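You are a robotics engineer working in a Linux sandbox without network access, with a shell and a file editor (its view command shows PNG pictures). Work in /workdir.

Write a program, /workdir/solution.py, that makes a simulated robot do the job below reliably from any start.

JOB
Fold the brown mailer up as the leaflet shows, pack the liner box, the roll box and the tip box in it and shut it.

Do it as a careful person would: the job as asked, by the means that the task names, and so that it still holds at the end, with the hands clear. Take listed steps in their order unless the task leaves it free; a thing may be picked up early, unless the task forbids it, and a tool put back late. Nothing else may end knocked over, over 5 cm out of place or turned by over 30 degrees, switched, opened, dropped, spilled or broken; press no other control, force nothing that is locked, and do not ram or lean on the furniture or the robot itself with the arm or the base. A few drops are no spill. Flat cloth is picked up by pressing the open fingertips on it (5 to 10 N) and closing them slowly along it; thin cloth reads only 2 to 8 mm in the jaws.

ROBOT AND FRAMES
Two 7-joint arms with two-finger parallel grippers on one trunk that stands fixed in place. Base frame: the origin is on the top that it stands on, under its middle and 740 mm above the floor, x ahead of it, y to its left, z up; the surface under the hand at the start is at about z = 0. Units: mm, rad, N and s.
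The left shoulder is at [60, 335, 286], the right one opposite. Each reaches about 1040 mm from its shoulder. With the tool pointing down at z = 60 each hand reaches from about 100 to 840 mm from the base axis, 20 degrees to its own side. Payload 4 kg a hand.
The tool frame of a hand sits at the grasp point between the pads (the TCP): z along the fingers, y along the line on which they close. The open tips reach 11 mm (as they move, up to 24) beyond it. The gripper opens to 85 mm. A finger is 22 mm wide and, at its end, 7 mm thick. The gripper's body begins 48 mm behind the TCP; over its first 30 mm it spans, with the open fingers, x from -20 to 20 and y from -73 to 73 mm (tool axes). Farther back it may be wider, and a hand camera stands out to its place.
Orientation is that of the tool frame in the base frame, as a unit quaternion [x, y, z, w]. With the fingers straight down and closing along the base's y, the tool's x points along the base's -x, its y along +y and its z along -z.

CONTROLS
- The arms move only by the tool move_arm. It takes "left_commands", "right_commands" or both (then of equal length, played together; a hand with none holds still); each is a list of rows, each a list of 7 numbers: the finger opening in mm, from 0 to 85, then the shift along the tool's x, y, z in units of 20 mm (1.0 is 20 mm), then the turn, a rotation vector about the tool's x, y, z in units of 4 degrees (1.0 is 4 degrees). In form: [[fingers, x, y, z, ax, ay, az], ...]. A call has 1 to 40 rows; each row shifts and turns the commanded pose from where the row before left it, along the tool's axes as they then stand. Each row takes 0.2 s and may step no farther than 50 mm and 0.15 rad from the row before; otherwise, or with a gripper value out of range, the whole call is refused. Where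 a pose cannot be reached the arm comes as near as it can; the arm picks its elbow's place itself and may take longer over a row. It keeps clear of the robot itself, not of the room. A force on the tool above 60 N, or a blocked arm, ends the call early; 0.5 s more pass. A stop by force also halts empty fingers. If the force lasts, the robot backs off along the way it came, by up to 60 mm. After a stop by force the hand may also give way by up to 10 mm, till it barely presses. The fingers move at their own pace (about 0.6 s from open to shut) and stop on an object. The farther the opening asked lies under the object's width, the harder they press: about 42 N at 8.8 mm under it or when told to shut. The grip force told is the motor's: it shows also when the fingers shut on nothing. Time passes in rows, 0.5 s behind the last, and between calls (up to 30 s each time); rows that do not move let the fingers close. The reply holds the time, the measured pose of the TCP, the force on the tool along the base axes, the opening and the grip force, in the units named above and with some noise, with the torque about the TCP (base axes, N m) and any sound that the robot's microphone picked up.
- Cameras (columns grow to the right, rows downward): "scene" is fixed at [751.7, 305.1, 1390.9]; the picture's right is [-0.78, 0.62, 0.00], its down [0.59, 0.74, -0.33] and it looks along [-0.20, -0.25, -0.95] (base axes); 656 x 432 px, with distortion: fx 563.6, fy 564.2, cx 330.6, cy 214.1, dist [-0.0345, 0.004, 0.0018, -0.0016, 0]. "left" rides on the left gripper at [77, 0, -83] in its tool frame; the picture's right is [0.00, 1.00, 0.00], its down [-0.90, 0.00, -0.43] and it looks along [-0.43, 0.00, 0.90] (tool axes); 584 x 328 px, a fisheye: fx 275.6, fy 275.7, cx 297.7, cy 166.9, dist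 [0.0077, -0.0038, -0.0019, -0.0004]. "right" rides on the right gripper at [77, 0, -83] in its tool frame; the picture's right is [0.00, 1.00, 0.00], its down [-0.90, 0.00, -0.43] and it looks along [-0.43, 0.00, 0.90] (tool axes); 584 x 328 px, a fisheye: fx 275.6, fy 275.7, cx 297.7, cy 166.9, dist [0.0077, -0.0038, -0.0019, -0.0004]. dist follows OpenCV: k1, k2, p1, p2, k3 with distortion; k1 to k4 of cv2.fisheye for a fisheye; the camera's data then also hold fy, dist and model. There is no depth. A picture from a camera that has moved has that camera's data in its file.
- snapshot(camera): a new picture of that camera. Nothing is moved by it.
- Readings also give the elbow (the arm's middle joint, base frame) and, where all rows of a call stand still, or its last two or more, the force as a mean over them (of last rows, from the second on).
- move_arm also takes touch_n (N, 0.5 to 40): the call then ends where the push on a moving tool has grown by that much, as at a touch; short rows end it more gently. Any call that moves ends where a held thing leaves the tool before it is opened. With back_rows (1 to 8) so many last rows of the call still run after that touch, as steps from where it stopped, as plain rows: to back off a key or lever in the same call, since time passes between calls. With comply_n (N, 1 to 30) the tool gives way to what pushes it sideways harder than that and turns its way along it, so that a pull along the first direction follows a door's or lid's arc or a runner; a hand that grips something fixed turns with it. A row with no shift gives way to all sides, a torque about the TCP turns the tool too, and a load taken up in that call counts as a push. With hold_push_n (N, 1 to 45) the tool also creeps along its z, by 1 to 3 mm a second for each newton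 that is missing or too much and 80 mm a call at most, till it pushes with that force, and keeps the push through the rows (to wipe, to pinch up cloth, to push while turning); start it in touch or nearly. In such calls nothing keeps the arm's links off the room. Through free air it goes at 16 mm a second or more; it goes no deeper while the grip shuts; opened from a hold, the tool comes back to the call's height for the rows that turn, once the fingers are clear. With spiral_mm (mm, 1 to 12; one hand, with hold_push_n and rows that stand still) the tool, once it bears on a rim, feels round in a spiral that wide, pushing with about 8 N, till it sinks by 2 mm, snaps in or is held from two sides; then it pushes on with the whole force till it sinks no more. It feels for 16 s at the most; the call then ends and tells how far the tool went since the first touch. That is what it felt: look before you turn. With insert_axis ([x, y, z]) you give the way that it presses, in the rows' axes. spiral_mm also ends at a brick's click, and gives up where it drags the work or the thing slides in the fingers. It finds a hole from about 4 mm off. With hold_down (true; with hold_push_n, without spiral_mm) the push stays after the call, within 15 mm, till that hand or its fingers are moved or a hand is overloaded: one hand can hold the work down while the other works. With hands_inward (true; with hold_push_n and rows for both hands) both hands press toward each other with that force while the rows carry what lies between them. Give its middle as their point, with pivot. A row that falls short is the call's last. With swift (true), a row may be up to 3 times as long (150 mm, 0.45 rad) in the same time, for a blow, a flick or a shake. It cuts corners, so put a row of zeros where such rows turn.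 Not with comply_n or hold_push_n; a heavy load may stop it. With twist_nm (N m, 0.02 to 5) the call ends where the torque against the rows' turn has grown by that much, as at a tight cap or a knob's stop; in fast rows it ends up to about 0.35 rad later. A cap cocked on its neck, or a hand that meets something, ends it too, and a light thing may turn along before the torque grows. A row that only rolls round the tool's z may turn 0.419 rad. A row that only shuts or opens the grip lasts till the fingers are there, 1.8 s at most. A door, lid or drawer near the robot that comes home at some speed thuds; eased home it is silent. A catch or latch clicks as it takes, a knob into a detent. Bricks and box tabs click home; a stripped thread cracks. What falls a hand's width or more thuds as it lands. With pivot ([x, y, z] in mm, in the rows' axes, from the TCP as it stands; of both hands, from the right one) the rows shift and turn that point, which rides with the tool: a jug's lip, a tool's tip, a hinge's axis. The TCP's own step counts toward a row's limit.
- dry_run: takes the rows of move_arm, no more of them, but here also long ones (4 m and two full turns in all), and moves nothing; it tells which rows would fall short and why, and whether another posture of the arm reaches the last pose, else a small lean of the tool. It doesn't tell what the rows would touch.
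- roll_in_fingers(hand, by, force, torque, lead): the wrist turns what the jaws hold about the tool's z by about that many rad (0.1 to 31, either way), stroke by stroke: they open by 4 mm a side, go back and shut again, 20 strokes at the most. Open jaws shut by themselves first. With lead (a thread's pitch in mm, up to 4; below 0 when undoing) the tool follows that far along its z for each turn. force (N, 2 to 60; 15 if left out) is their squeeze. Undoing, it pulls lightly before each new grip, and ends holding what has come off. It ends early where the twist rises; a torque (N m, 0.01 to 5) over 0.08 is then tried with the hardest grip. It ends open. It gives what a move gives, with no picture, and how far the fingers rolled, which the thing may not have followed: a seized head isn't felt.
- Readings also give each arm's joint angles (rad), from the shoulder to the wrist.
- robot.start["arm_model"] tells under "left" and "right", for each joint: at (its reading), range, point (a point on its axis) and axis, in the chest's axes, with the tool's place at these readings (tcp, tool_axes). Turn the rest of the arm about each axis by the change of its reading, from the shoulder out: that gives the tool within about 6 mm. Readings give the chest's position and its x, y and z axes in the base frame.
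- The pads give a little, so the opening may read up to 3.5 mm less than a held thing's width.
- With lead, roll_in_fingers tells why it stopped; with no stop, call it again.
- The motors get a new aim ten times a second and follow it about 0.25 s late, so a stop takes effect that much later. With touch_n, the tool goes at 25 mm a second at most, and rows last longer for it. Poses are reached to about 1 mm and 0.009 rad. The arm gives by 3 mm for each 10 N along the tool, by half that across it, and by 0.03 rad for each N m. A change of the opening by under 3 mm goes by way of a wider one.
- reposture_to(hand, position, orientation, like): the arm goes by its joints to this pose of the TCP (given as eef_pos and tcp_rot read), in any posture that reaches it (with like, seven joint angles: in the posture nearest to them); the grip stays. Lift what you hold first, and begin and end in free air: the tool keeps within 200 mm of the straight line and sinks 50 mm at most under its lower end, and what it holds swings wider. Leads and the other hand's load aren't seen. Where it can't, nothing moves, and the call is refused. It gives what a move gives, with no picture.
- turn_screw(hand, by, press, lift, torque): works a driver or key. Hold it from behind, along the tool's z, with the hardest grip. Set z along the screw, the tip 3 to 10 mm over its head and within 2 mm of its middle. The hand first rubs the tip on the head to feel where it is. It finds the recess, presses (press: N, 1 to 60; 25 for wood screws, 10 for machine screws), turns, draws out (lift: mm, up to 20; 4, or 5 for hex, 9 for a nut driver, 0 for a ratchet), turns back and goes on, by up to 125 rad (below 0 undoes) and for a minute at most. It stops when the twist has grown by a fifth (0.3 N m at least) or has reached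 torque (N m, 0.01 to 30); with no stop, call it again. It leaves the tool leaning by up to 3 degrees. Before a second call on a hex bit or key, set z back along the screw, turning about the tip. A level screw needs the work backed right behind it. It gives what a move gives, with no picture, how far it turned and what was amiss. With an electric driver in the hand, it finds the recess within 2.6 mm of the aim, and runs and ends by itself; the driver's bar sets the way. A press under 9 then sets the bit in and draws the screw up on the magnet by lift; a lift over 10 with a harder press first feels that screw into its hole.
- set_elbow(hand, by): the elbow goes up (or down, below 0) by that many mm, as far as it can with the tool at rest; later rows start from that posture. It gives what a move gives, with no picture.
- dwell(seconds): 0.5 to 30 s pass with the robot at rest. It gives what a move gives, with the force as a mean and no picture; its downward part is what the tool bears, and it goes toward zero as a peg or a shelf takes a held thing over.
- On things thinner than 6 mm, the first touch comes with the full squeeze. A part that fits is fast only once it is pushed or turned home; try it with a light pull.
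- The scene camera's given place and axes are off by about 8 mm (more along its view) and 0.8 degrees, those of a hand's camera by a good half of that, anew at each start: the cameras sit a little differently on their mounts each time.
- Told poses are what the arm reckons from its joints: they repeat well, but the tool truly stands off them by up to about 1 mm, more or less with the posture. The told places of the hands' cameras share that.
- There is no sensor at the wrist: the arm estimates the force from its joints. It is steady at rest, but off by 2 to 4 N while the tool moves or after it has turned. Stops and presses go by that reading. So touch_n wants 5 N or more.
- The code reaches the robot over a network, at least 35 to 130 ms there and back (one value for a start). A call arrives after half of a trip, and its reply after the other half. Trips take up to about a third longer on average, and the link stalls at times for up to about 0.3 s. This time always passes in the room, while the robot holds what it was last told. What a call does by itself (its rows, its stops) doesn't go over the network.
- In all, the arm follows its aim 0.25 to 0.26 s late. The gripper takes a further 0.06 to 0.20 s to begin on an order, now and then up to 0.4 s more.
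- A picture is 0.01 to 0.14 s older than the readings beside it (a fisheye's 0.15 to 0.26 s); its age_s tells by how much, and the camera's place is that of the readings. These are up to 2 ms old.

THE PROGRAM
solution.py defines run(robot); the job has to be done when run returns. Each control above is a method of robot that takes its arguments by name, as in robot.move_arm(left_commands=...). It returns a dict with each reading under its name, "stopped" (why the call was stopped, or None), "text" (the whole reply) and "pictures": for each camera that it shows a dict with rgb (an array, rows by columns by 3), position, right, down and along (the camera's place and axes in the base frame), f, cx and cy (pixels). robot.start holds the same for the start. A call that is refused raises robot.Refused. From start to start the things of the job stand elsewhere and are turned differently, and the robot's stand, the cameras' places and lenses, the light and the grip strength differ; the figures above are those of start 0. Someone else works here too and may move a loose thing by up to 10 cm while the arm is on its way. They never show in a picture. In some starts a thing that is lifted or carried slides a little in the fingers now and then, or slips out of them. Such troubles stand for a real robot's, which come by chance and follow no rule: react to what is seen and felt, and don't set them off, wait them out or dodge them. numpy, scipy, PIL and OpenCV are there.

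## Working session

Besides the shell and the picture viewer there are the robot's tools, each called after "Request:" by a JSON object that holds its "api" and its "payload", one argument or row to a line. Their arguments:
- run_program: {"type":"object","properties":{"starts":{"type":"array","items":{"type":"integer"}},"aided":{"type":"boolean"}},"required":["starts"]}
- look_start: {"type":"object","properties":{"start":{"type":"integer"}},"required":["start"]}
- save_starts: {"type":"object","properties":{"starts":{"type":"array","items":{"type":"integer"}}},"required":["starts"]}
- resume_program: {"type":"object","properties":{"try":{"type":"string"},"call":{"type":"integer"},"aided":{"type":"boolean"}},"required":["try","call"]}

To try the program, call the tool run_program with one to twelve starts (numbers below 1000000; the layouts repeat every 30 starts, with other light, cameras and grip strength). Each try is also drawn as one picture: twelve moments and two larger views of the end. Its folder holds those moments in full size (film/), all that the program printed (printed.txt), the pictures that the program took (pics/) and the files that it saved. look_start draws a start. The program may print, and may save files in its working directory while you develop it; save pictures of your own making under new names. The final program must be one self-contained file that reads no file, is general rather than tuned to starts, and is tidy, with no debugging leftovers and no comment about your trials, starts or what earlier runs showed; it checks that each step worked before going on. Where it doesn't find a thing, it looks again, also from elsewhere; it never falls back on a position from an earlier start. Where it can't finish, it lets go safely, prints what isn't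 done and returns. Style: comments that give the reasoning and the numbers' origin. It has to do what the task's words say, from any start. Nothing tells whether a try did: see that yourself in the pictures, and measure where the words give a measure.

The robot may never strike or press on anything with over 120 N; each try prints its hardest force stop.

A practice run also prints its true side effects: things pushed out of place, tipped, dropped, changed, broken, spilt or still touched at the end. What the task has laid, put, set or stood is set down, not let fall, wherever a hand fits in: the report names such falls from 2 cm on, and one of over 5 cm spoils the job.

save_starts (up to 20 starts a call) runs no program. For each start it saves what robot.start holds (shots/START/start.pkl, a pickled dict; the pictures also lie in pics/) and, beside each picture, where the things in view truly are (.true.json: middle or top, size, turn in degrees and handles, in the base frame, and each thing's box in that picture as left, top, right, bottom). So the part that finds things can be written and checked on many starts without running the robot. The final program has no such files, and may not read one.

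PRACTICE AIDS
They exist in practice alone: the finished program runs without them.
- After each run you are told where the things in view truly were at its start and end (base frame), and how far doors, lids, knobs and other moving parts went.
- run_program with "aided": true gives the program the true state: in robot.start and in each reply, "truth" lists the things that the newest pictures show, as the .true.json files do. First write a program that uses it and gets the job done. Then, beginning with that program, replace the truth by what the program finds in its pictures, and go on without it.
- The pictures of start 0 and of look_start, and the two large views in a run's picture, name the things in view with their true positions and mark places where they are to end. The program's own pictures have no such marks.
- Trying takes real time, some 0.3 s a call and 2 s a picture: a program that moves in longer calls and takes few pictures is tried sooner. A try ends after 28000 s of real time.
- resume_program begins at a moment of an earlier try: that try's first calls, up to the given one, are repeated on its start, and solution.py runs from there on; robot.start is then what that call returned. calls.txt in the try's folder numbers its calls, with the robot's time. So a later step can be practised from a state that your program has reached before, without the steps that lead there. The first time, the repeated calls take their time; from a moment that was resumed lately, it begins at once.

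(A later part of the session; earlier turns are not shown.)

```bash
cd /workdir && cat src/1_geometry.py src/2_model.py; cat dev.py; cat sm; cat l1
```

```text
"""Fold the brown mailer, pack the three small boxes in it and shut it.

The blank is first slid round until its lid points away from the robot, so
that each hand has one side of it to itself.  The folds then follow the
leaflet: front and back wall, ears, side walls, (packing,) wings and tuck
flap, lid.  The hand cameras locate the mailer and check it after every step.

Lengths are mm and angles degrees.  The mailer's frame has its origin on the
table under the middle of the base panel, X along the base's length and Y
toward the lid.  `side` is +1 for the +X side, which the right hand serves,
and -1 for the other.
"""
import itertools
import re
from typing import NamedTuple

import cv2
import numpy as np
from scipy.optimize import least_squares
from scipy.spatial.transform import Rotation

HANDS = ('left', 'right')
HAND = {1: 'right', -1: 'left'}
OTHER = {'left': 'right', 'right': 'left'}
SHOULDER = {'left': np.array([60., 335., 286.]), 'right': np.array([60., -335., 286.])}


class Trouble(Exception):
    """A step went wrong in a way that looking again and repeating it may mend."""


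class GiveUp(Exception):
    """The job cannot be finished."""


# ------------------------------------------------------------------ geometry

def vec(*numbers):
    return np.array(numbers, float)


def sind(angle):
    return np.sin(np.radians(angle))


def cosd(angle):
    return np.cos(np.radians(angle))


def heading(v):
    return np.degrees(np.arctan2(v[1], v[0]))


def wrap(angle, period=360):
    return (angle + period / 2) % period - period / 2


def norm(v):
    return np.linalg.norm(v, axis=-1)


def turn(axis, angle):
    """Rotation matrix about a unit axis."""
    return Rotation.from_rotvec(vec(*axis) * np.radians(angle)).as_matrix()


class Pose(NamedTuple):
    """The TCP's place, the tool's axes (as columns) and the finger opening."""
    p: np.ndarray
    R: np.ndarray
    gap: float

    def shifted(self, *by):
        return Pose(self.p + vec(*by), self.R, self.gap)

    def raised(self, z):
        return self.shifted(0, 0, max(0, z - self.p[2]))

    def opened(self, gap):
        return Pose(self.p, self.R, gap)

    @property
    def tip(self):
        return self.p + self.R[:, 2] * tip_length(self.gap)


class Frame:
    """A place on the table with a heading."""

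    def __init__(self, x=0., y=0., yaw=0.):
        self.origin, self.yaw, self.R = vec(x, y, 0), yaw, turn((0, 0, 1), yaw)

    def out(self, thing):
        """Points or a pose, from this frame into the base frame."""
        if isinstance(thing, Pose):
            return Pose(self.out(thing.p), self.R @ thing.R, thing.gap)
        return np.asarray(thing) @ self.R.T + self.origin

    def into(self, thing):
        """Points or a pose, from the base frame into this one."""
        if isinstance(thing, Pose):
            return Pose(self.into(thing.p), self.R.T @ thing.R, thing.gap)
        return (np.asarray(thing) - self.origin) @ self.R

    def moved(self, dx, dy, dyaw=0.):
        return Frame(self.origin[0] + dx, self.origin[1] + dy, self.yaw + dyaw)


BASE = Frame()


def tip_length(gap):
    """How far the fingertips reach beyond the TCP: they swing forward as they shut."""
    return float(np.interp(gap, (0, 10, 20, 30, 40, 50, 60, 70, 80, 85),
                           (24.2, 24.1, 23.6, 22.8, 21.7, 20.1, 18.1, 15.6, 12.5, 10.8)))


def tilted(rotvec, azimuth):
    """Tool axes: fingers down, camera toward `azimuth`, then tipped by `rotvec`."""
    c, s = cosd(azimuth), sind(azimuth)
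    return Rotation.from_rotvec(rotvec).as_matrix() @ np.array([[c, s, 0], [s, -c, 0], [0, 0, -1]])


def tipping(up):
    """The rotation vector that takes the vertical into the direction `up`."""
    axis = np.cross((0, 0, 1), up)
    return axis / max(norm(axis), 1e-9) * np.arctan2(norm(axis), up[2])


def lean(to_x, to_y, azimuth):
    """Tool axes of a hand whose body leans by these angles toward +x and +y."""
    return tilted(tipping(vec(np.tan(np.radians(to_x)), np.tan(np.radians(to_y)), 1)), azimuth)


def upright(azimuth):
    return lean(0, 0, azimuth)


def tip_at(point, R, gap=0, offset=(0, 0, 0)):
    """The pose that puts the fingertips' middle, plus `offset` in tool axes, at `point`."""
    return Pose(vec(*point) - R @ (vec(0, 0, tip_length(gap)) + offset), R, gap)


# The shut fingers end in a block of 22 x 14 that widens to 24 within 5 mm.
TIP_CORNERS = np.array([(x, y, z) for x in (-11, 11) for y, z in ((7, 0), (-7, 0), (12, -5), (-12, -5))], float)


def tip_against(point, normal, R):
    """The pose in which the shut fingertips just touch the plane through `point`, on its `normal` side."""
    return tip_at(point - normal * (TIP_CORNERS @ R.T @ normal).min(), R)


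def tip_over(x, y, z, R):
    """The pose with the shut fingertips over (x, y) and their lowest corner at height z."""
    return tip_against(vec(x, y, z), vec(0, 0, 1), R)


# -------------------------------------------------------------- the things

# Length and width of the small boxes; all are BOX_HEIGHT high.
BOXES = {'roll box': (85, 44), 'tip box': (75, 46), 'liner box': (110, 40)}
BOX_HEIGHT = 16

# The blank's measures, taken from top views of it.  The card is 3 thick and
# its creases act as hinges in its middle plane.
HALF_CARD = 1.5
HALF_LENGTH, HALF_WIDTH = 98.3, 59
WALL = 71
RIM = WALL + HALF_CARD
LID_LENGTH, TUCK_LENGTH = 114.5, 64.5


class Panel(NamedTuple):
    """A stiff part of the blank: the panel it hangs on, its crease and its outline when flat."""
    parent: object
    crease: tuple
    axis: tuple
    outline: list


def rectangle(x0, x1, y0, y1):
    return [(x0, y0), (x1, y0), (x1, y1), (x0, y1)]


def make_panels():
    panels = {
        'base': Panel(None, (0, 0), (1, 0), rectangle(-98.3, 98.3, -59, 59)),
        'front': Panel('base', (0, -59), (-1, 0), rectangle(-96.5, 96.5, -130, -59)),
        'back': Panel('base', (0, 59), (1, 0), rectangle(-96.5, 96.5, 59, 130)),
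        'lid': Panel('back', (0, 130), (1, 0), rectangle(-87, 87, 130, 244.5)),
        'tuck': Panel('lid', (0, 244.5), (1, 0), [(-83, 244.5), (83, 244.5), (83, 292), (77, 303), (66, 309),
                                                 (-66, 309), (-77, 303), (-83, 292)]),
    }
    ear = [(95, 62.6), (150, 62.6), (150, 112), (125, 126), (95, 129)]
    for side in HAND:
        for name, parent, crease, outline in (
                ('front ear', 'front', 95, [(x, -y) for x, y in ear]),
                ('back ear', 'back', 95, ear),
                ('wing', 'lid', 87, [(87, 133), (100, 135), (125, 150), (150, 182), (150, 217), (87, 238)]),
                ('outer wall', 'base', 98.3, rectangle(98.3, 169.3, -60, 60)),
                ('wall top', ('outer wall', side), 169.3, rectangle(169.3, 176, -57, 57)),
                ('inner wall', ('wall top', side), 176, [(176, -57), (246.5, -53), (246.5, 53), (176, 57)])):
            panels[name, side] = Panel(parent, (side * crease, 0), (0, -side), [(side * x, y) for x, y in outline])
    return panels


def outline_points(outline, spacing):
    corners = np.array(outline, float)
    return np.vstack([np.linspace(a, b, int(np.ceil(norm(b - a) / spacing)), endpoint=False)
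                      for a, b in zip(corners, np.roll(corners, -1, axis=0))])


PANELS = make_panels()
EDGES = {name: outline_points(panel.outline, 7) for name, panel in PANELS.items()}
EDGE_OWNER = np.repeat(np.arange(len(EDGES)), [len(points) for points in EDGES.values()])
EDGE_STARTS = np.flatnonzero(np.diff(EDGE_OWNER)) + 1


def folded_edges(frame, angles):
    """Points round every panel in the base frame, on its lower and on its upper face: (2, n, 3)."""
    placed, faces = {None: (np.eye(3), np.zeros(3))}, []
    for name, panel in PANELS.items():
        R, shift = placed[panel.parent]
        if angles.get(name):
            fold, crease = turn((*panel.axis, 0), angles[name]), vec(*panel.crease, HALF_CARD)
            R, shift = R @ fold, R @ (crease - fold @ crease) + shift
        placed[name] = R, shift
        lower = EDGES[name] @ R[:, :2].T + shift
        faces.append(np.stack([lower, lower + 2 * HALF_CARD * R[:, 2]]))
    return frame.out(np.concatenate(faces, axis=1))


def box_corners(name, frame, margin=(0, 0)):
    """The eight corners of a small box, whose frame lies under its middle; the first four are its foot."""
    x, y = vec(*BOXES[name]) / 2 + margin
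    return frame.out([(*corner, z) for z in (0, BOX_HEIGHT) for corner in rectangle(-x, x, -y, y)])


class Plan:
    """A raster over the table top, for top views and for finding free room."""
    CELL, X0, Y0, SHAPE = 5, -200, -850, (250, 300)

    @classmethod
    def cells(cls, points):
        return (np.asarray(points)[..., 1::-1] - (cls.Y0, cls.X0)) / cls.CELL

    @classmethod
    def points(cls):
        x, y = np.indices(cls.SHAPE) * cls.CELL
        return np.stack([x + cls.X0, y + cls.Y0, 0 * x], axis=-1).astype(float)

    @classmethod
    def cover(cls, outlines):
        covered = np.zeros(cls.SHAPE, np.uint8)
        for outline in outlines:
            cv2.fillPoly(covered, [np.round(cls.cells(outline)).astype(np.int32)], 1)
        return covered

    @classmethod
    def stamp(cls, outlines, radius):
        """Outlines that lie round the origin, as a kernel for filtering a raster."""
        row, column = -cls.X0 // cls.CELL + radius, -cls.Y0 // cls.CELL
        covered = cls.cover([np.asarray(outline) + (radius * cls.CELL, 0, 0) for outline in outlines])
        return covered[row - radius:row + radius + 1, column - radius:column + radius + 1]


def flat_outlines(frame):
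    return [frame.out([(x, y, 0) for x, y in panel.outline]) for panel in PANELS.values()]


def disc(radius):
    return cv2.getStructuringElement(cv2.MORPH_ELLIPSE, (2 * radius + 1, 2 * radius + 1))


# ================= dev tail
import time as _t, pickle as _pk, glob as _gl, traceback as _tb, sys as _sy
np.set_printoptions(precision=1,suppress=True,linewidth=200)
_log=open('log.txt','w'); _T={}; _Q={}; _A={}; _N=[0]; _B=[None]; _t0=_t.time()
def log(*a):
    _log.write(' '.join(str(x) for x in a)+'\n'); _log.flush()
print=log
def _short(n):
    w=n.replace('brown mailer','').split(); return ''.join(x[0] for x in w).upper() if len(w)>1 else w[0]
_KEY={'FW':'front','BW':'back','lid':'lid','TF':'tuck',**{c+k:(n,s) for c,s in(('R',1),('L',-1)) for k,n in(('FE','front ear'),('BE','back ear'),('LW','wing'),('OW','outer wall'),('WT','wall top'),('IW','inner wall'))}}
def _truth(reply):
    o=''
    for t in reply.get('truth',[]):
        _T[t['name']]=t
        if 'now' in t:
            k=_short(t['name'])
            if abs(_A.get(k,0)-t['now'])>=1.5: o+=f"{k} {t['now']:.0f} "; _A[k]=t['now']
    return o
def _merr(f):
    if 'brown mailer' not in _T or f is None: return ''
    m=_T['brown mailer']; d=f.into(vec(*m['centre'])); return f"M[{d[0]:.0f} {d[1]:.0f} y{wrap(m['yaw']-f.yaw):.0f}"+(f" t{m['tilt']}]" if m['tilt'] else ']')
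_call=Arms.call
def call(s,control,**k):
    try: r=_call(s,control,**k)
    except Trouble as e: log('REFUSED',e); raise
    _N[0]+=1; o=f'#{_N[0]}'; ch=_truth(r)
    fr=_sy._getframe(1)
    while fr.f_code.co_name in('play','move','go','feel','travel','face','swing','press','wait','view','let_go','push','withdraw'): fr=fr.f_back
    if control=='move_arm':
        for h in HANDS:
            if h+'_commands' in k or h in s.pressing and fr.f_code.co_name=='fold_side':
                o+=f" {h[0].upper()}{np.round(s.tip(h)).astype(int)} F{np.round(vec(*r[h+'_contact_force'])@s.frame.R).astype(int)}"+(f' g{s.gap(h):.0f}' if .6<s.gap(h)<84 else '')
    if control!='snapshot':
        for h in HANDS:
            if h+'_commands' in k or k.get('hand')==h:
                q=vec(*r[h+'_joint angles']); g=np.array(s.robot.start['arm_model'][h]['range']); near=np.flatnonzero((q<g[:,0]+.12)|(q>g[:,1]-.12))
                P=s.measured(h,0); w=P.p-WRIST*P.R[:,2]-SHOULDER[h]; e=vec(*r[h+'_elbow'])-SHOULDER[h]; w/=norm(w); e-=w*(e@w); up=vec(0,0,1)-w*w[2]; up/=norm(up)
                sw=np.degrees(np.arctan2(e@np.cross(w,up)*(1 if h=='right' else -1),e@up))
                if len(near) or not -12<sw<48: o+=f" !{h[0]} sw{sw:.0f}"+''.join(f' q{i+1}={q[i]:.2f}' for i in near)
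    ex=[l for l in r['text'].split('\n') if not l.startswith(('t:','left_','right_','chest','hardest','stops so','left joints','right joints')) and 'as much as was asked' not in l and control!='snapshot']
    if control=='set_elbow': o+=' SET_ELBOW'
    if control not in('snapshot','reposture_to') or ch or ex or len(o)>6: log(o,fr.f_code.co_name if control!='dwell' else 'dwell','|',_merr(_B[0].mailer.frame),ch,'TEXT '+' '.join(ex)[:200] if ex else '')
    return r
Arms.call=call
_can=Arms.can_reach
def can_reach(s,p):
    real=s.robot
    class R:
        Refused=real.Refused
        def dry_run(_,**k):
            r=real.dry_run(**k); _N[0]+=1
            if 'every row is in reach' not in r['text']: log('   DRY',r['text'][:260].replace('\n',' '))
            return r
    s.robot=R()
    try: return _can(s,p)
    finally: s.robot=real
Arms.can_reach=can_reach
_fit=Mailer.fit
def fit(s,views,free=(),*a,**k):
    q=_fit(s,views,free,*a,**k); inv={v:k for k,v in _KEY.items()}
    log(f'FIT {q:.2f} at {s.frame.origin[:2]} {wrap(s.frame.yaw):.1f} true-est',_merr(s.frame),' '.join(f"{inv[n]} {s.angles[n]:.0f}"+(f"/{_A.get(inv[n],0):.0f}" if _T else '') for n in free))
    _pk.dump((s.frame.origin,s.frame.yaw,s.angles,s.mounts,free,dict(_A),_T.get('brown mailer'),[(v.camera,v.picture) for v in views]),open(f'fit{_N[0]:03d}.pkl','wb'))
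    return q
Mailer.fit=fit
def _wrapbox(f):
    def g(bench,name,*a):
        r=f(bench,name,*a); b=bench.boxes.get(name,BASE); t=_T.get(name)
        log(f.__name__,name,r,b.origin[:2],f'{b.yaw:.0f}',*(['err',b.origin[:2]-t['centre'][:2],f"{wrap(b.yaw-t['yaw'],180):.0f}"] if t and f.__name__!='pack' else [bench.mailer.frame.into(vec(*t['centre'])),t['yaw'],t['tilt']] if t else []))
        return r
    return g
hover_over=_wrapbox(hover_over); park=_wrapbox(park); pack=_wrapbox(pack)
def _state(b):
    m,a=b.mailer,b.arms; F=lambda f:(f.origin[0],f.origin[1],f.yaw)
    return dict(n=_N[0],frame=F(m.frame),angles=m.angles,fixed=m.fixed,mounts=m.mounts,boxes={k:F(f) for k,f in b.boxes.items()},aim={h:tuple(p) for h,p in a.aim.items()},foot=b.footholds,A=_A)
def dev(robot,first=0,last=99,src=None,state=None):
    b=Bench(robot); _B[0]=b; _truth(robot.start)
    if src:
        S=_pk.load(open(_gl.glob(f'/workdir/runs/{src}/state{state or first}.pkl')[0],'rb')); m=b.mailer
        m.frame=Frame(*S['frame']); m.angles,m.fixed,m.mounts=S['angles'],S['fixed'],S['mounts']; b.boxes={k:Frame(*f) for k,f in S['boxes'].items()}
        b.arms.aim={h:Pose(*p) for h,p in S['aim'].items()}; b.arms.frame=m.frame; b.footholds=S['foot']; _N[0]=S['n']; _A.update(S['A'])
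    for i,(name,step) in enumerate(STEPS):
        if not first<=i<=last: continue
        log(f'=== {i} {name} after call {_N[0]} wall {_t.time()-_t0:.0f}')
        try: step(b)
        except Exception as e:
            log('ABORT',repr(e),'' if isinstance(e,(GiveUp,Trouble)) else _tb.format_exc()[-900:]); return
        _pk.dump(_state(b),open(f'state{i+1}.pkl','wb'))
    log(f'END call {_N[0]} wall {_t.time()-_t0:.0f}',{k:round(v) for k,v in _A.items()})
#!/bin/bash
# sm [prefix]: only the notable lines of a run's logs
cd /workdir
./lg $1 | grep -E "^#####|^===|^END|ABORT|REFUSED|TEXT|DRY|^[A-Z][a-z]+[ a-zA-Z]*: |^While|^pack |FIT 0\.[0-7]|Traceback|Error" | cut -c1-${2:-210}
#!/bin/bash
# l1 run from to
cat /workdir/runs/$1/log.txt | sed -E 's/ +/ /g; s/\[ /[/g; s/ \]/]/g; s/; the commanded pose is now the measured one//' | awk -v a="$2" -v b="$3" '/^#[0-9]/{n=substr($1,2)+0} n>=a&&n<=b' | grep -v look_from | cut -c1-${4:-190}
```

```bash
cd /workdir && grep -n "===" runs/059_start69/log.txt; awk '/^=== 5/{f=1} f' runs/059_start69/log.txt | sed -E 's/ +/ /g; s/\[ /[/g; s/ \]/]/g; s/; the commanded pose is now the measured one//' | grep -v look_from | cut -c1-200 | head -120
```

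```text
1:=== 0 turn the blank after call 0 wall 0
44:=== 1 raise the front wall after call 73 wall 428
61:=== 2 raise the back wall after call 94 wall 560
80:=== 3 fold the ears in after call 116 wall 701
129:=== 4 roll the side walls in after call 176 wall 1201
175:=== 5 pack the boxes after call 227 wall 1508
=== 5 pack the boxes after call 227 wall 1508
#229 L[400 402 330] F[-2 0 -1] !l sw49 step_aside | M[0 -1 y0] 
#230 L[145 650 330] F[-1 1 -1] !l sw70 step_aside | M[0 -1 y0] 
#233 R[145 210 116] F[1 0 2] g70 approach | M[0 -1 y0] 
hover_over roll box ('right', np.float64(44.511328776573635)) [144.2 212.1] 45 err [-0.8 1.1] -0
#235 R[144 212 27] F[1 -1 1] g70 pick | M[0 -1 y0] 
#236 R[145 212 10] F[0 2 0] g70 pick | M[0 -1 y0] 
#237 R[145 212 4] F[0 1 1] g44 pick | M[0 -1 y0] 
#238 R[145 212 34] F[1 2 -2] g44 pick | M[0 -1 y0] 
#239 R[279 26 103] F[0 0 -4] g44 !r sw57 pack | M[0 -1 y0] 
#240 R[-33 3 94] F[-2 -3 -4] g44 !r sw59 pack | M[0 -1 y0] 
#241 R[-33 2 21] F[1 0 -2] g44 !r sw58 set_down | M[0 -1 y0] 
#242 R[-32 3 10] F[0 1 -1] g44 !r sw58 set_down | M[0 -1 y0] 
#243 R[-32 3 11] F[0 1 1] g50 !r sw58 set_down | M[0 -1 y0] 
#244 R[-20 -27 126] F[0 1 0] g50 !r sw57 pack | M[0 -1 y0] 
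pack roll box None [0. 0.] 0 [-32.5 2.7 11.] 1.0 0
FIT 0.87 at [338.9 -5.5] -89.2 true-est M[2 -1 y0] lid -2/4
#251 R[687 -145 115] F[2 0 3] g72 approach | M[2 -1 y0] 
hover_over tip box ('right', np.float64(23.50433928474947)) [683.7 -144.9] 24 err [-1.3 0.1] -0
#253 R[684 -146 28] F[3 -1 3] g72 pick | M[2 -1 y0] 
#254 R[684 -145 10] F[-2 0 -2] g72 pick | M[2 -1 y0] 
#255 R[684 -145 4] F[-2 0 -1] g46 pick | M[2 -1 y0] 
#256 R[683 -145 34] F[0 0 -2] g46 pick | M[2 -1 y0] 
#257 R[635 -205 41] F[1 0 -2] g41 pack | M[2 -1 y0] TEXT stopped in row 7 (right hand): the held thing left the tool
Packing the tip box: the box slipped out of the fingers
#258 R[635 -201 53] F[-1 2 -1] recover | M[2 -1 y0] 
#259 R[635 -201 130] F[0 2 -2] recover | M[2 -1 y0] 
FIT 0.88 at [338.9 -4.8] -89.3 true-est M[2 -1 y0] lid -2/4
#294 L[400 402 330] F[-2 0 0] step_aside | M[2 -1 y0] 
#295 L[146 650 331] F[0 1 0] step_aside | M[2 -1 y0] 
#298 R[686 -142 115] F[0 1 0] g72 approach | M[2 -1 y0] 
hover_over tip box ('right', np.float64(21.596368790764192)) [683.7 -142.1] 22 err [-0.3 -0.1] -0
#300 R[684 -142 28] F[1 3 2] g72 pick | M[2 -1 y0] 
#301 R[684 -142 10] F[-1 -1 -1] g72 pick | M[2 -1 y0] 
#302 R[684 -142 5] F[-2 -2 0] g46 pick | M[2 -1 y0] 
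#303 R[684 -142 34] F[0 -2 -3] g46 pick | M[2 -1 y0] 
#304 R[374 -251 41] F[0 -2 -1] g41 pack | M[2 -1 y0] TEXT stopped in row 15 (right hand): the held thing left the tool
Packing the tip box: the box slipped out of the fingers
#305 R[375 -251 52] F[0 -2 -2] recover | M[2 -1 y0] 
#306 R[374 -250 130] F[-2 -1 -2] recover | M[2 -1 y0] 
FIT 0.89 at [338.7 -5.] -89.2 true-est M[2 -1 y0] lid -2/4
#333 L[399 402 330] F[-3 0 -2] !l sw68 step_aside | M[2 -1 y0] 
#334 L[145 650 330] F[0 0 -1] !l sw70 step_aside | M[2 -1 y0] 
#336 R[528 -251 115] F[-2 -2 -2] g72 approach | M[2 -1 y0] 
hover_over tip box ('right', np.float64(21.420927965409778)) [527.8 -250.1] 21 err [-1.2 -0.1] -1
#338 R[528 -250 28] F[-1 -2 -1] g72 pick | M[2 -1 y0] 
#339 R[528 -251 10] F[-1 0 -1] g72 pick | M[2 -1 y0] 
#340 R[528 -251 5] F[-1 0 -2] g46 pick | M[2 -1 y0] 
#341 R[527 -250 34] F[0 2 -2] g46 pick | M[2 -1 y0] 
#342 R[280 -74 102] F[-2 0 -3] g40 !r sw61 pack | M[0 -1 y-1] RWT 93 TEXT stopped in row 40 (right hand): the held thing left the tool
Packing the tip box: the box slipped out of the fingers
#343 R[280 -74 113] F[-1 0 -3] !r sw61 recover | M[0 -1 y-1] 
#344 R[280 -75 184] F[-3 0 -4] !r sw60 recover | M[0 -1 y-1] 
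FIT 0.88 at [338.9 -3.6] -89.7 true-est M[1 -1 y-0] lid -2/4
#371 L[400 402 330] F[-1 0 -1] !l sw68 step_aside | M[1 -1 y-0] 
#372 L[146 650 330] F[-1 0 0] !l sw69 step_aside | M[1 -1 y-0] 
#374 R[278 -147 116] F[1 0 -1] g72 approach | M[1 -1 y-0] 
hover_over tip box ('right', np.float64(-1.8635715301963818)) [276.9 -146.1] -2 err [-1.1 0.9] 0
#376 R[281 -137 41] F[1 8 26] g76 pick | M[24 -0 y-0] RWT 95 
#377 R[281 -135 42] F[-2 1 6] g76 pick | M[26 -0 y-0] 
Packing the tip box: a finger came down on the tip box
#378 R[281 -137 51] F[-3 -7 24] g80 recover | M[22 0 y-0] RWT 94 
#379 R[280 -141 121] F[1 0 0] recover | M[8 1 y-1] 
FIT 0.88 at [340.8 -10.6] -91.1 true-est M[1 -1 y0] lid -2/4
#406 L[400 402 330] F[-1 0 -2] !l sw68 step_aside | M[1 -1 y0] 
#407 L[146 650 330] F[-1 -1 0] !l sw69 step_aside | M[1 -1 y0] 
#409 R[278 -154 116] F[-1 0 -1] g72 approach | M[1 -1 y0] 
hover_over tip box ('right', np.float64(-1.583338741757959)) [276.4 -153.5] 178 err [-0.6 0.5] 0
#411 R[277 -150 49] F[-1 -1 3] g76 pick | M[16 -8 y4] lid 2 TEXT stopped in row 3 (right hand): the force on the tool passed its limit at 60 N (the readings are from after the stop)
Packing the tip box: stopped in row 3 (right hand): the force on the tool passed its limit at 60 N (the readings are from after the stop)
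#412 R[278 -151 56] F[-2 -8 22] g81 recover | M[9 -8 y4] 
#413 R[277 -151 123] F[0 1 0] recover | M[-3 -7 y3] 
FIT 0.89 at [334.7 -4.7] -88.3 true-est M[2 -1 y0] lid -3/2
#440 L[400 402 330] F[-1 0 -1] !l sw68 step_aside | M[2 -1 y0] 
#441 L[147 650 330] F[-2 1 -1] !l sw69 step_aside | M[2 -1 y0] 
#443 R[277 -154 116] F[0 0 0] g72 approach | M[2 -1 y0] 
hover_over tip box ('right', np.float64(-1.813523816451132)) [276.6 -153.4] 178 err [-0.4 0.6] 0
#445 R[277 -153 69] F[0 -2 0] g78 pick | M[1 -1 y-1] TEXT stopped in row 3 (right hand): the force on the tool passed its limit at 60 N (the readings are from after the stop)
Packing the tip box: stopped in row 3 (right hand): the force on the tool passed its limit at 60 N (the readings are from after the stop)
#446 R[277 -153 72] F[-1 -3 3] recover | M[-1 -1 y-1] RWT 92 
#447 R[277 -152 142] F[-1 0 0] recover | M[-1 -1 y-1] 
FIT 0.89 at [334.4 -2.6] -89.4 true-est M[1 -0 y0] lid -3/2
#474 L[400 401 330] F[-2 0 -1] !l sw68 step_aside | M[1 -0 y0] 
#475 L[147 650 331] F[-2 1 -1] !l sw69 step_aside | M[1 -0 y0] 
#477 R[277 -154 116] F[1 0 1] g72 approach | M[1 -0 y0] 
hover_over tip box ('right', np.float64(-1.9924324561099187)) [276.3 -153.5] -2 err [-0.7 0.5] 0
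#479 R[278 -153 34] F[0 -1 16] g73 pick | M[-1 -0 y-1] 
#480 R[277 -153 33] F[2 -3 2] g72 pick | M[-1 -0 y-1] RIW 88 
Packing the tip box: a finger came down on the tip box
#481 R[276 -154 37] F[0 -1 0] recover | M[-6 1 y-2] 
#482 R[276 -154 131] F[1 -2 0] recover | M[-6 1 y-2] 
FIT 0.89 at [335.4 4.5] -91.6 true-est M[2 -0 y1] lid -3/2
ABORT GiveUp('Packing the tip box: no success in 7 tries') 
```

```bash
cd /workdir && for r in 91 101 102 105 109; do echo "##### $r"; awk '/^=== 4/{f=1} /^=== 5/{f=0} f' runs/059_start$r/log.txt | sed -E 's/ +/ /g; s/\[ /[/g; s/ \]/]/g; s/; the commanded pose is now the measured one//' | grep -v look_from | grep -E "fold_side|FIT|wall:" | cut -c1-230 | head -${N:-13}; done
```

```text
##### 91
#201 L[-266 -7 29] F[3 1 -2] R[29 -9 4] F[3 3 40] fold_side | M[-1 -0 y-0] 
#202 L[-112 -6 103] F[-2 -1 2] R[29 -9 4] F[2 3 40] !l sw53 fold_side | M[-1 -0 y-0] LIW 46 LWT 7 LOW 69 LBE 87 
#203 L[-141 -6 84] F[-2 1 0] g70 R[29 -9 4] F[3 3 40] !l sw53 fold_side | M[-1 -0 y-0] LIW 52 LOW 66 
#204 L[-82 -6 76] F[2 1 2] g69 R[29 -9 4] F[2 4 41] fold_side | M[-1 -0 y-0] LWT 11 LIW 64 LOW 89 LBE 89 
#205 L[-89 -6 37] F[-1 -3 8] g24 R[29 -9 4] F[3 4 40] fold_side | M[-1 -0 y-0] LIW 138 LWT 16 
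#206 L[-93 3 31] F[3 2 -2] g20 R[28 -9 4] F[1 2 39] fold_side | M[-2 1 y-0] LIW 131 LWT 33 TEXT stopped in row 3 (left hand): the held thing left the tool
#207 L[-98 15 21] F[0 -5 14] g10 R[28 -9 4] F[1 2 39] fold_side | M[-2 1 y-0] LIW 121 LWT 58 
#208 L[-98 16 9] F[5 2 7] g10 R[28 -9 4] F[1 3 40] fold_side | M[-2 1 y-0] LIW 96 LWT 84 TEXT heard: click, click stopped in row 8 (left hand): the held thing left the tool
#209 L[-98 16 9] F[0 -3 2] g10 R[28 -9 4] F[2 3 41] fold_side | M[-2 1 y-0] 
FIT 0.88 at [338.1 15.7] -93.1 true-est M[-0 -0 y0] lid -0/4 RFE 89/88 RBE 83/85 RIW 30/30
#222 L[-94 -22 47] F[3 -3 21] g10 R[267 -7 29] F[-3 3 4] !r sw26 q4=2.44 fold_side | M[2 0 y0] 
#223 L[-94 -22 47] F[3 -3 22] g10 R[113 -7 103] F[0 3 4] fold_side | M[2 0 y0] RIW 47 RWT 6 ROW 69 RBE 87 
#224 L[-94 -21 47] F[2 -3 20] g10 R[142 -6 83] F[-2 3 6] g71 !r sw40 q4=2.45 fold_side | M[2 0 y0] RIW 52 ROW 67 
##### 101
#166 L[-267 -6 29] F[2 5 -1] R[29 -9 4] F[3 -1 40] fold_side | M[-2 0 y-0] 
#167 L[-113 -6 103] F[-2 6 -3] R[29 -9 4] F[1 1 40] !l sw55 fold_side | M[-2 0 y-0] LIW 48 LWT 7 LOW 67 LBE 87 
#168 L[-141 -7 84] F[1 5 -1] g70 R[29 -9 4] F[2 1 40] !l sw54 fold_side | M[-2 0 y-0] LIW 55 LOW 64 BW 87 
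#169 L[-82 -6 76] F[-1 6 -1] g68 R[29 -9 4] F[2 2 39] fold_side | M[-2 0 y-0] LWT 11 LIW 64 LOW 90 LBE 90 
#170 L[-89 -5 37] F[0 4 3] g24 R[29 -9 4] F[2 0 39] fold_side | M[-2 0 y-0] LIW 138 LWT 16 
#171 L[-91 9 32] F[2 3 -3] g20 R[29 -9 4] F[2 0 39] fold_side | M[-2 0 y-0] LIW 131 LWT 33 TEXT stopped in row 4 (left hand): the held thing left the tool
#172 L[-96 16 20] F[3 -2 4] g10 R[29 -9 4] F[2 1 38] fold_side | M[-2 0 y-0] LIW 122 LWT 56 
#173 L[-97 17 10] F[3 1 2] g10 R[29 -9 4] F[2 1 38] fold_side | M[-2 0 y-0] LIW 92 LWT 88 TEXT heard: click, click stopped in row 6 (left hand): the held thing left the tool
#174 L[-96 18 9] F[-2 -5 32] g10 R[29 -9 4] F[1 1 37] fold_side | M[-2 0 y-0] 
FIT 0.87 at [334.4 12.8] -92.9 true-est M[-0 -0 y-0] lid -1/4 RFE 88/88 RBE 81/84 RIW 30/31
#187 L[-94 -20 23] F[1 3 15] g10 R[267 -6 29] F[-1 1 0] !r sw19 q4=2.46 fold_side | M[1 1 y-0] 
#188 L[-94 -20 22] F[1 3 12] g10 R[113 -6 103] F[-1 1 1] !r sw38 q4=2.42 fold_side | M[1 1 y-0] RIW 48 RWT 6 ROW 68 RBE 87 
#189 L[-94 -20 22] F[0 3 12] g10 R[142 -6 83] F[0 1 3] g71 !r sw38 q4=2.45 fold_side | M[1 1 y-0] RIW 54 ROW 65 
##### 102
#195 L[-267 -7 29] F[1 -2 -1] R[29 -8 4] F[7 1 40] fold_side | M[-0 -1 y-0] 
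#196 L[-113 -6 104] F[-2 0 0] R[28 -8 4] F[7 1 40] !l sw52 fold_side | M[-0 -1 y-0] LIW 45 LWT 7 LOW 68 LBE 87 
#197 L[-142 -6 83] F[0 -1 1] g71 R[28 -8 4] F[7 2 39] !l sw51 fold_side | M[-0 -1 y-0] LIW 50 
#198 L[-82 -5 77] F[0 -1 1] g69 R[28 -8 4] F[5 2 39] fold_side | M[-0 -1 y-0] LWT 11 LIW 63 LOW 89 LBE 90 
#199 L[-88 -5 37] F[2 -3 5] g23 R[28 -8 4] F[5 2 39] fold_side | M[-0 -1 y-0] LIW 137 LWT 20 LFE 90 
#200 L[-91 5 31] F[2 -1 -3] g19 R[28 -8 4] F[5 2 39] fold_side | M[-0 0 y-0] LIW 130 LWT 36 TEXT stopped in row 3 (left hand): the held thing left the tool
#201 L[-95 16 21] F[1 -10 10] g9 R[28 -8 4] F[5 2 39] fold_side | M[-0 0 y-0] LIW 121 LWT 58 
#202 L[-95 18 9] F[-4 -8 46] g10 R[28 -8 4] F[5 2 38] fold_side | M[-0 0 y-0] LIW 90 LWT 90 TEXT heard: click, click
FIT 0.85 at [336.1 15.6] -93.0 true-est M[1 -0 y-0] lid -1/4 RFE 88/89 RBE 81/86 RIW 29/30
#215 L[-94 -20 34] F[0 -4 18] g10 R[267 -6 28] F[0 2 -1] !r sw25 q4=2.45 fold_side | M[1 -0 y-0] 
#216 L[-95 -20 29] F[1 -3 17] g10 R[113 -6 102] F[3 0 -1] fold_side | M[1 -0 y-0] RIW 47 RWT 7 ROW 68 
#217 L[-95 -20 29] F[1 -4 16] g10 R[142 -6 83] F[1 0 1] g71 !r sw40 q4=2.45 fold_side | M[1 -0 y-0] RIW 53 ROW 65 
#218 L[-95 -20 28] F[1 -3 16] g10 R[82 -6 76] F[1 1 1] g68 fold_side | M[1 -0 y-0] RWT 11 RIW 64 ROW 90 RBE 90 
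##### 105
#212 L[-267 -7 29] F[4 -3 -1] R[28 -9 4] F[6 -4 40] !l sw23 q4=2.48 fold_side | M[-1 -1 y-0] 
#213 L[-113 -6 103] F[3 -3 -1] R[28 -9 4] F[5 -4 40] !l sw41 q4=2.45 fold_side | M[-1 -1 y-0] LIW 53 LWT 8 LOW 64 
#214 L[-142 -6 83] F[3 -3 1] g71 R[28 -9 4] F[6 -4 40] !l sw40 q4=2.49 fold_side | M[-1 -1 y-0] LIW 61 LOW 60 
#215 L[-82 -6 76] F[3 -3 3] g69 R[28 -9 4] F[5 -4 40] fold_side | M[-1 -1 y-0] LWT 10 LIW 65 LOW 89 LFE 90 LBE 90 
#216 L[-88 -6 37] F[4 -5 5] g24 R[28 -9 4] F[6 -4 40] !l sw60 q1=3.06 fold_side | M[-1 -1 y-0] LIW 137 LWT 18 
#217 L[-91 1 34] F[5 -3 0] g19 R[27 -9 4] F[5 -4 39] !l sw71 q1=3.06 fold_side | M[-1 -1 y-0] LIW 130 LWT 34 TEXT left hand out of reach, approached as far as the arm can: row 2 (row 2: joint 1 at its end (1 is at the shoulder); s
#218 L[-93 1 33] F[2 -3 -1] g15 R[27 -9 4] F[5 -4 39] !l sw71 q1=3.06 fold_side | M[-1 -1 y-0] LIW 128 LWT 42 TEXT left hand out of reach, approached as far as the arm can: row 1 (row 1: joint 1 at its end (1 is at the shoulder); 
The left side wall: a pose was out of reach
FIT 0.90 at [338.1 -8.9] -88.0 true-est M[3 -1 y-0] FW 86/90 BW 85/87 lid 7/4 RFE 88/89 RBE 81/85 RIW 31/31 LFE 89/88 LBE 83/86 LOW 55/50 LWT 25/19 LIW 69/76
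#231 L[-192 -6 64] F[4 -3 0] g55 R[28 -9 4] F[7 -5 40] !l sw43 q4=2.44 fold_side | M[3 -1 y-0] 
#232 L[-84 -6 74] F[2 -2 -1] g55 R[28 -9 4] F[7 -5 40] fold_side | M[3 -1 y-0] LOW 80 LBE 88 
#233 L[-88 -6 34] F[5 -3 2] g23 R[28 -8 4] F[7 -6 40] fold_side | M[3 -1 y-0] LIW 132 LWT 32 LOW 90 LFE 90 LBE 90 
#234 L[-93 16 24] F[6 -10 12] g9 R[28 -8 4] F[6 -6 39] !l sw-13 fold_side | M[2 -1 y-0] LIW 121 LWT 58 
##### 109
#193 L[-267 -6 30] F[1 -3 0] R[29 -10 4] F[3 -9 41] !l sw21 q4=2.45 fold_side | M[-1 1 y0] 
#194 L[-113 -5 103] F[-1 0 -1] R[29 -10 4] F[2 -10 42] !l sw41 q4=2.43 fold_side | M[-1 1 y0] LIW 47 LWT 7 BW 87 LOW 68 LBE 87 
#195 L[-142 -6 83] F[0 -2 2] g70 R[29 -10 4] F[2 -10 41] !l sw41 q4=2.46 fold_side | M[-1 1 y0] LWT 8 LIW 56 LOW 63 
#196 L[-83 -6 76] F[1 -2 0] g69 R[29 -10 4] F[1 -9 41] fold_side | M[-1 1 y0] LWT 11 LIW 65 LOW 89 LBE 89 
#197 L[-89 -6 37] F[-1 -3 9] g23 R[29 -10 4] F[1 -11 42] !l sw53 q1=3.06 fold_side | M[-1 1 y0] LIW 137 LWT 19 LOW 90 
#198 L[-91 0 35] F[3 -1 2] g21 R[28 -9 4] F[1 -10 42] !l sw72 q1=3.07 fold_side | M[-2 2 y-1] LIW 133 LWT 28 TEXT left hand out of reach, approached as far as the arm can: row 3 (row 3: joint 1 at its end (1 is at the shoulder); s
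#199 L[-93 0 34] F[1 2 0] g16 R[28 -9 4] F[0 -10 42] !l sw72 q1=3.06 fold_side | M[-2 2 y-1] LIW 129 LWT 40 TEXT left hand out of reach, approached as far as the arm can: row 1 (row 1: joint 1 at its end (1 is at the shoulder); sh
The left side wall: a pose was out of reach
FIT 0.96 at [336.7 -2.9] -89.9 true-est M[0 0 y-0] FW 86/89 BW 85/87 lid 5/4 RFE 88/88 RBE 86/85 RIW 30/30 LFE 88/89 LBE 85/85 LOW 51/50 LWT 20/17 LIW 71/75
#212 L[-192 -6 65] F[1 -2 1] g55 R[29 -9 4] F[4 -11 40] fold_side | M[0 0 y-0] 
#213 L[-84 -6 75] F[-2 -2 -2] g55 R[28 -9 4] F[2 -11 41] fold_side | M[0 0 y-0] LOW 83 LBE 88 BW 86 
#214 L[-89 -5 34] F[1 -3 1] g22 R[28 -9 4] F[2 -10 40] fold_side | M[0 0 y-0] LIW 132 LWT 28 LOW 90 
#215 L[-95 16 24] F[-1 -11 16] g9 R[28 -9 4] F[2 -10 39] !l sw-13 fold_side | M[0 0 y-0] LIW 121 LWT 58 LBE 90 
```

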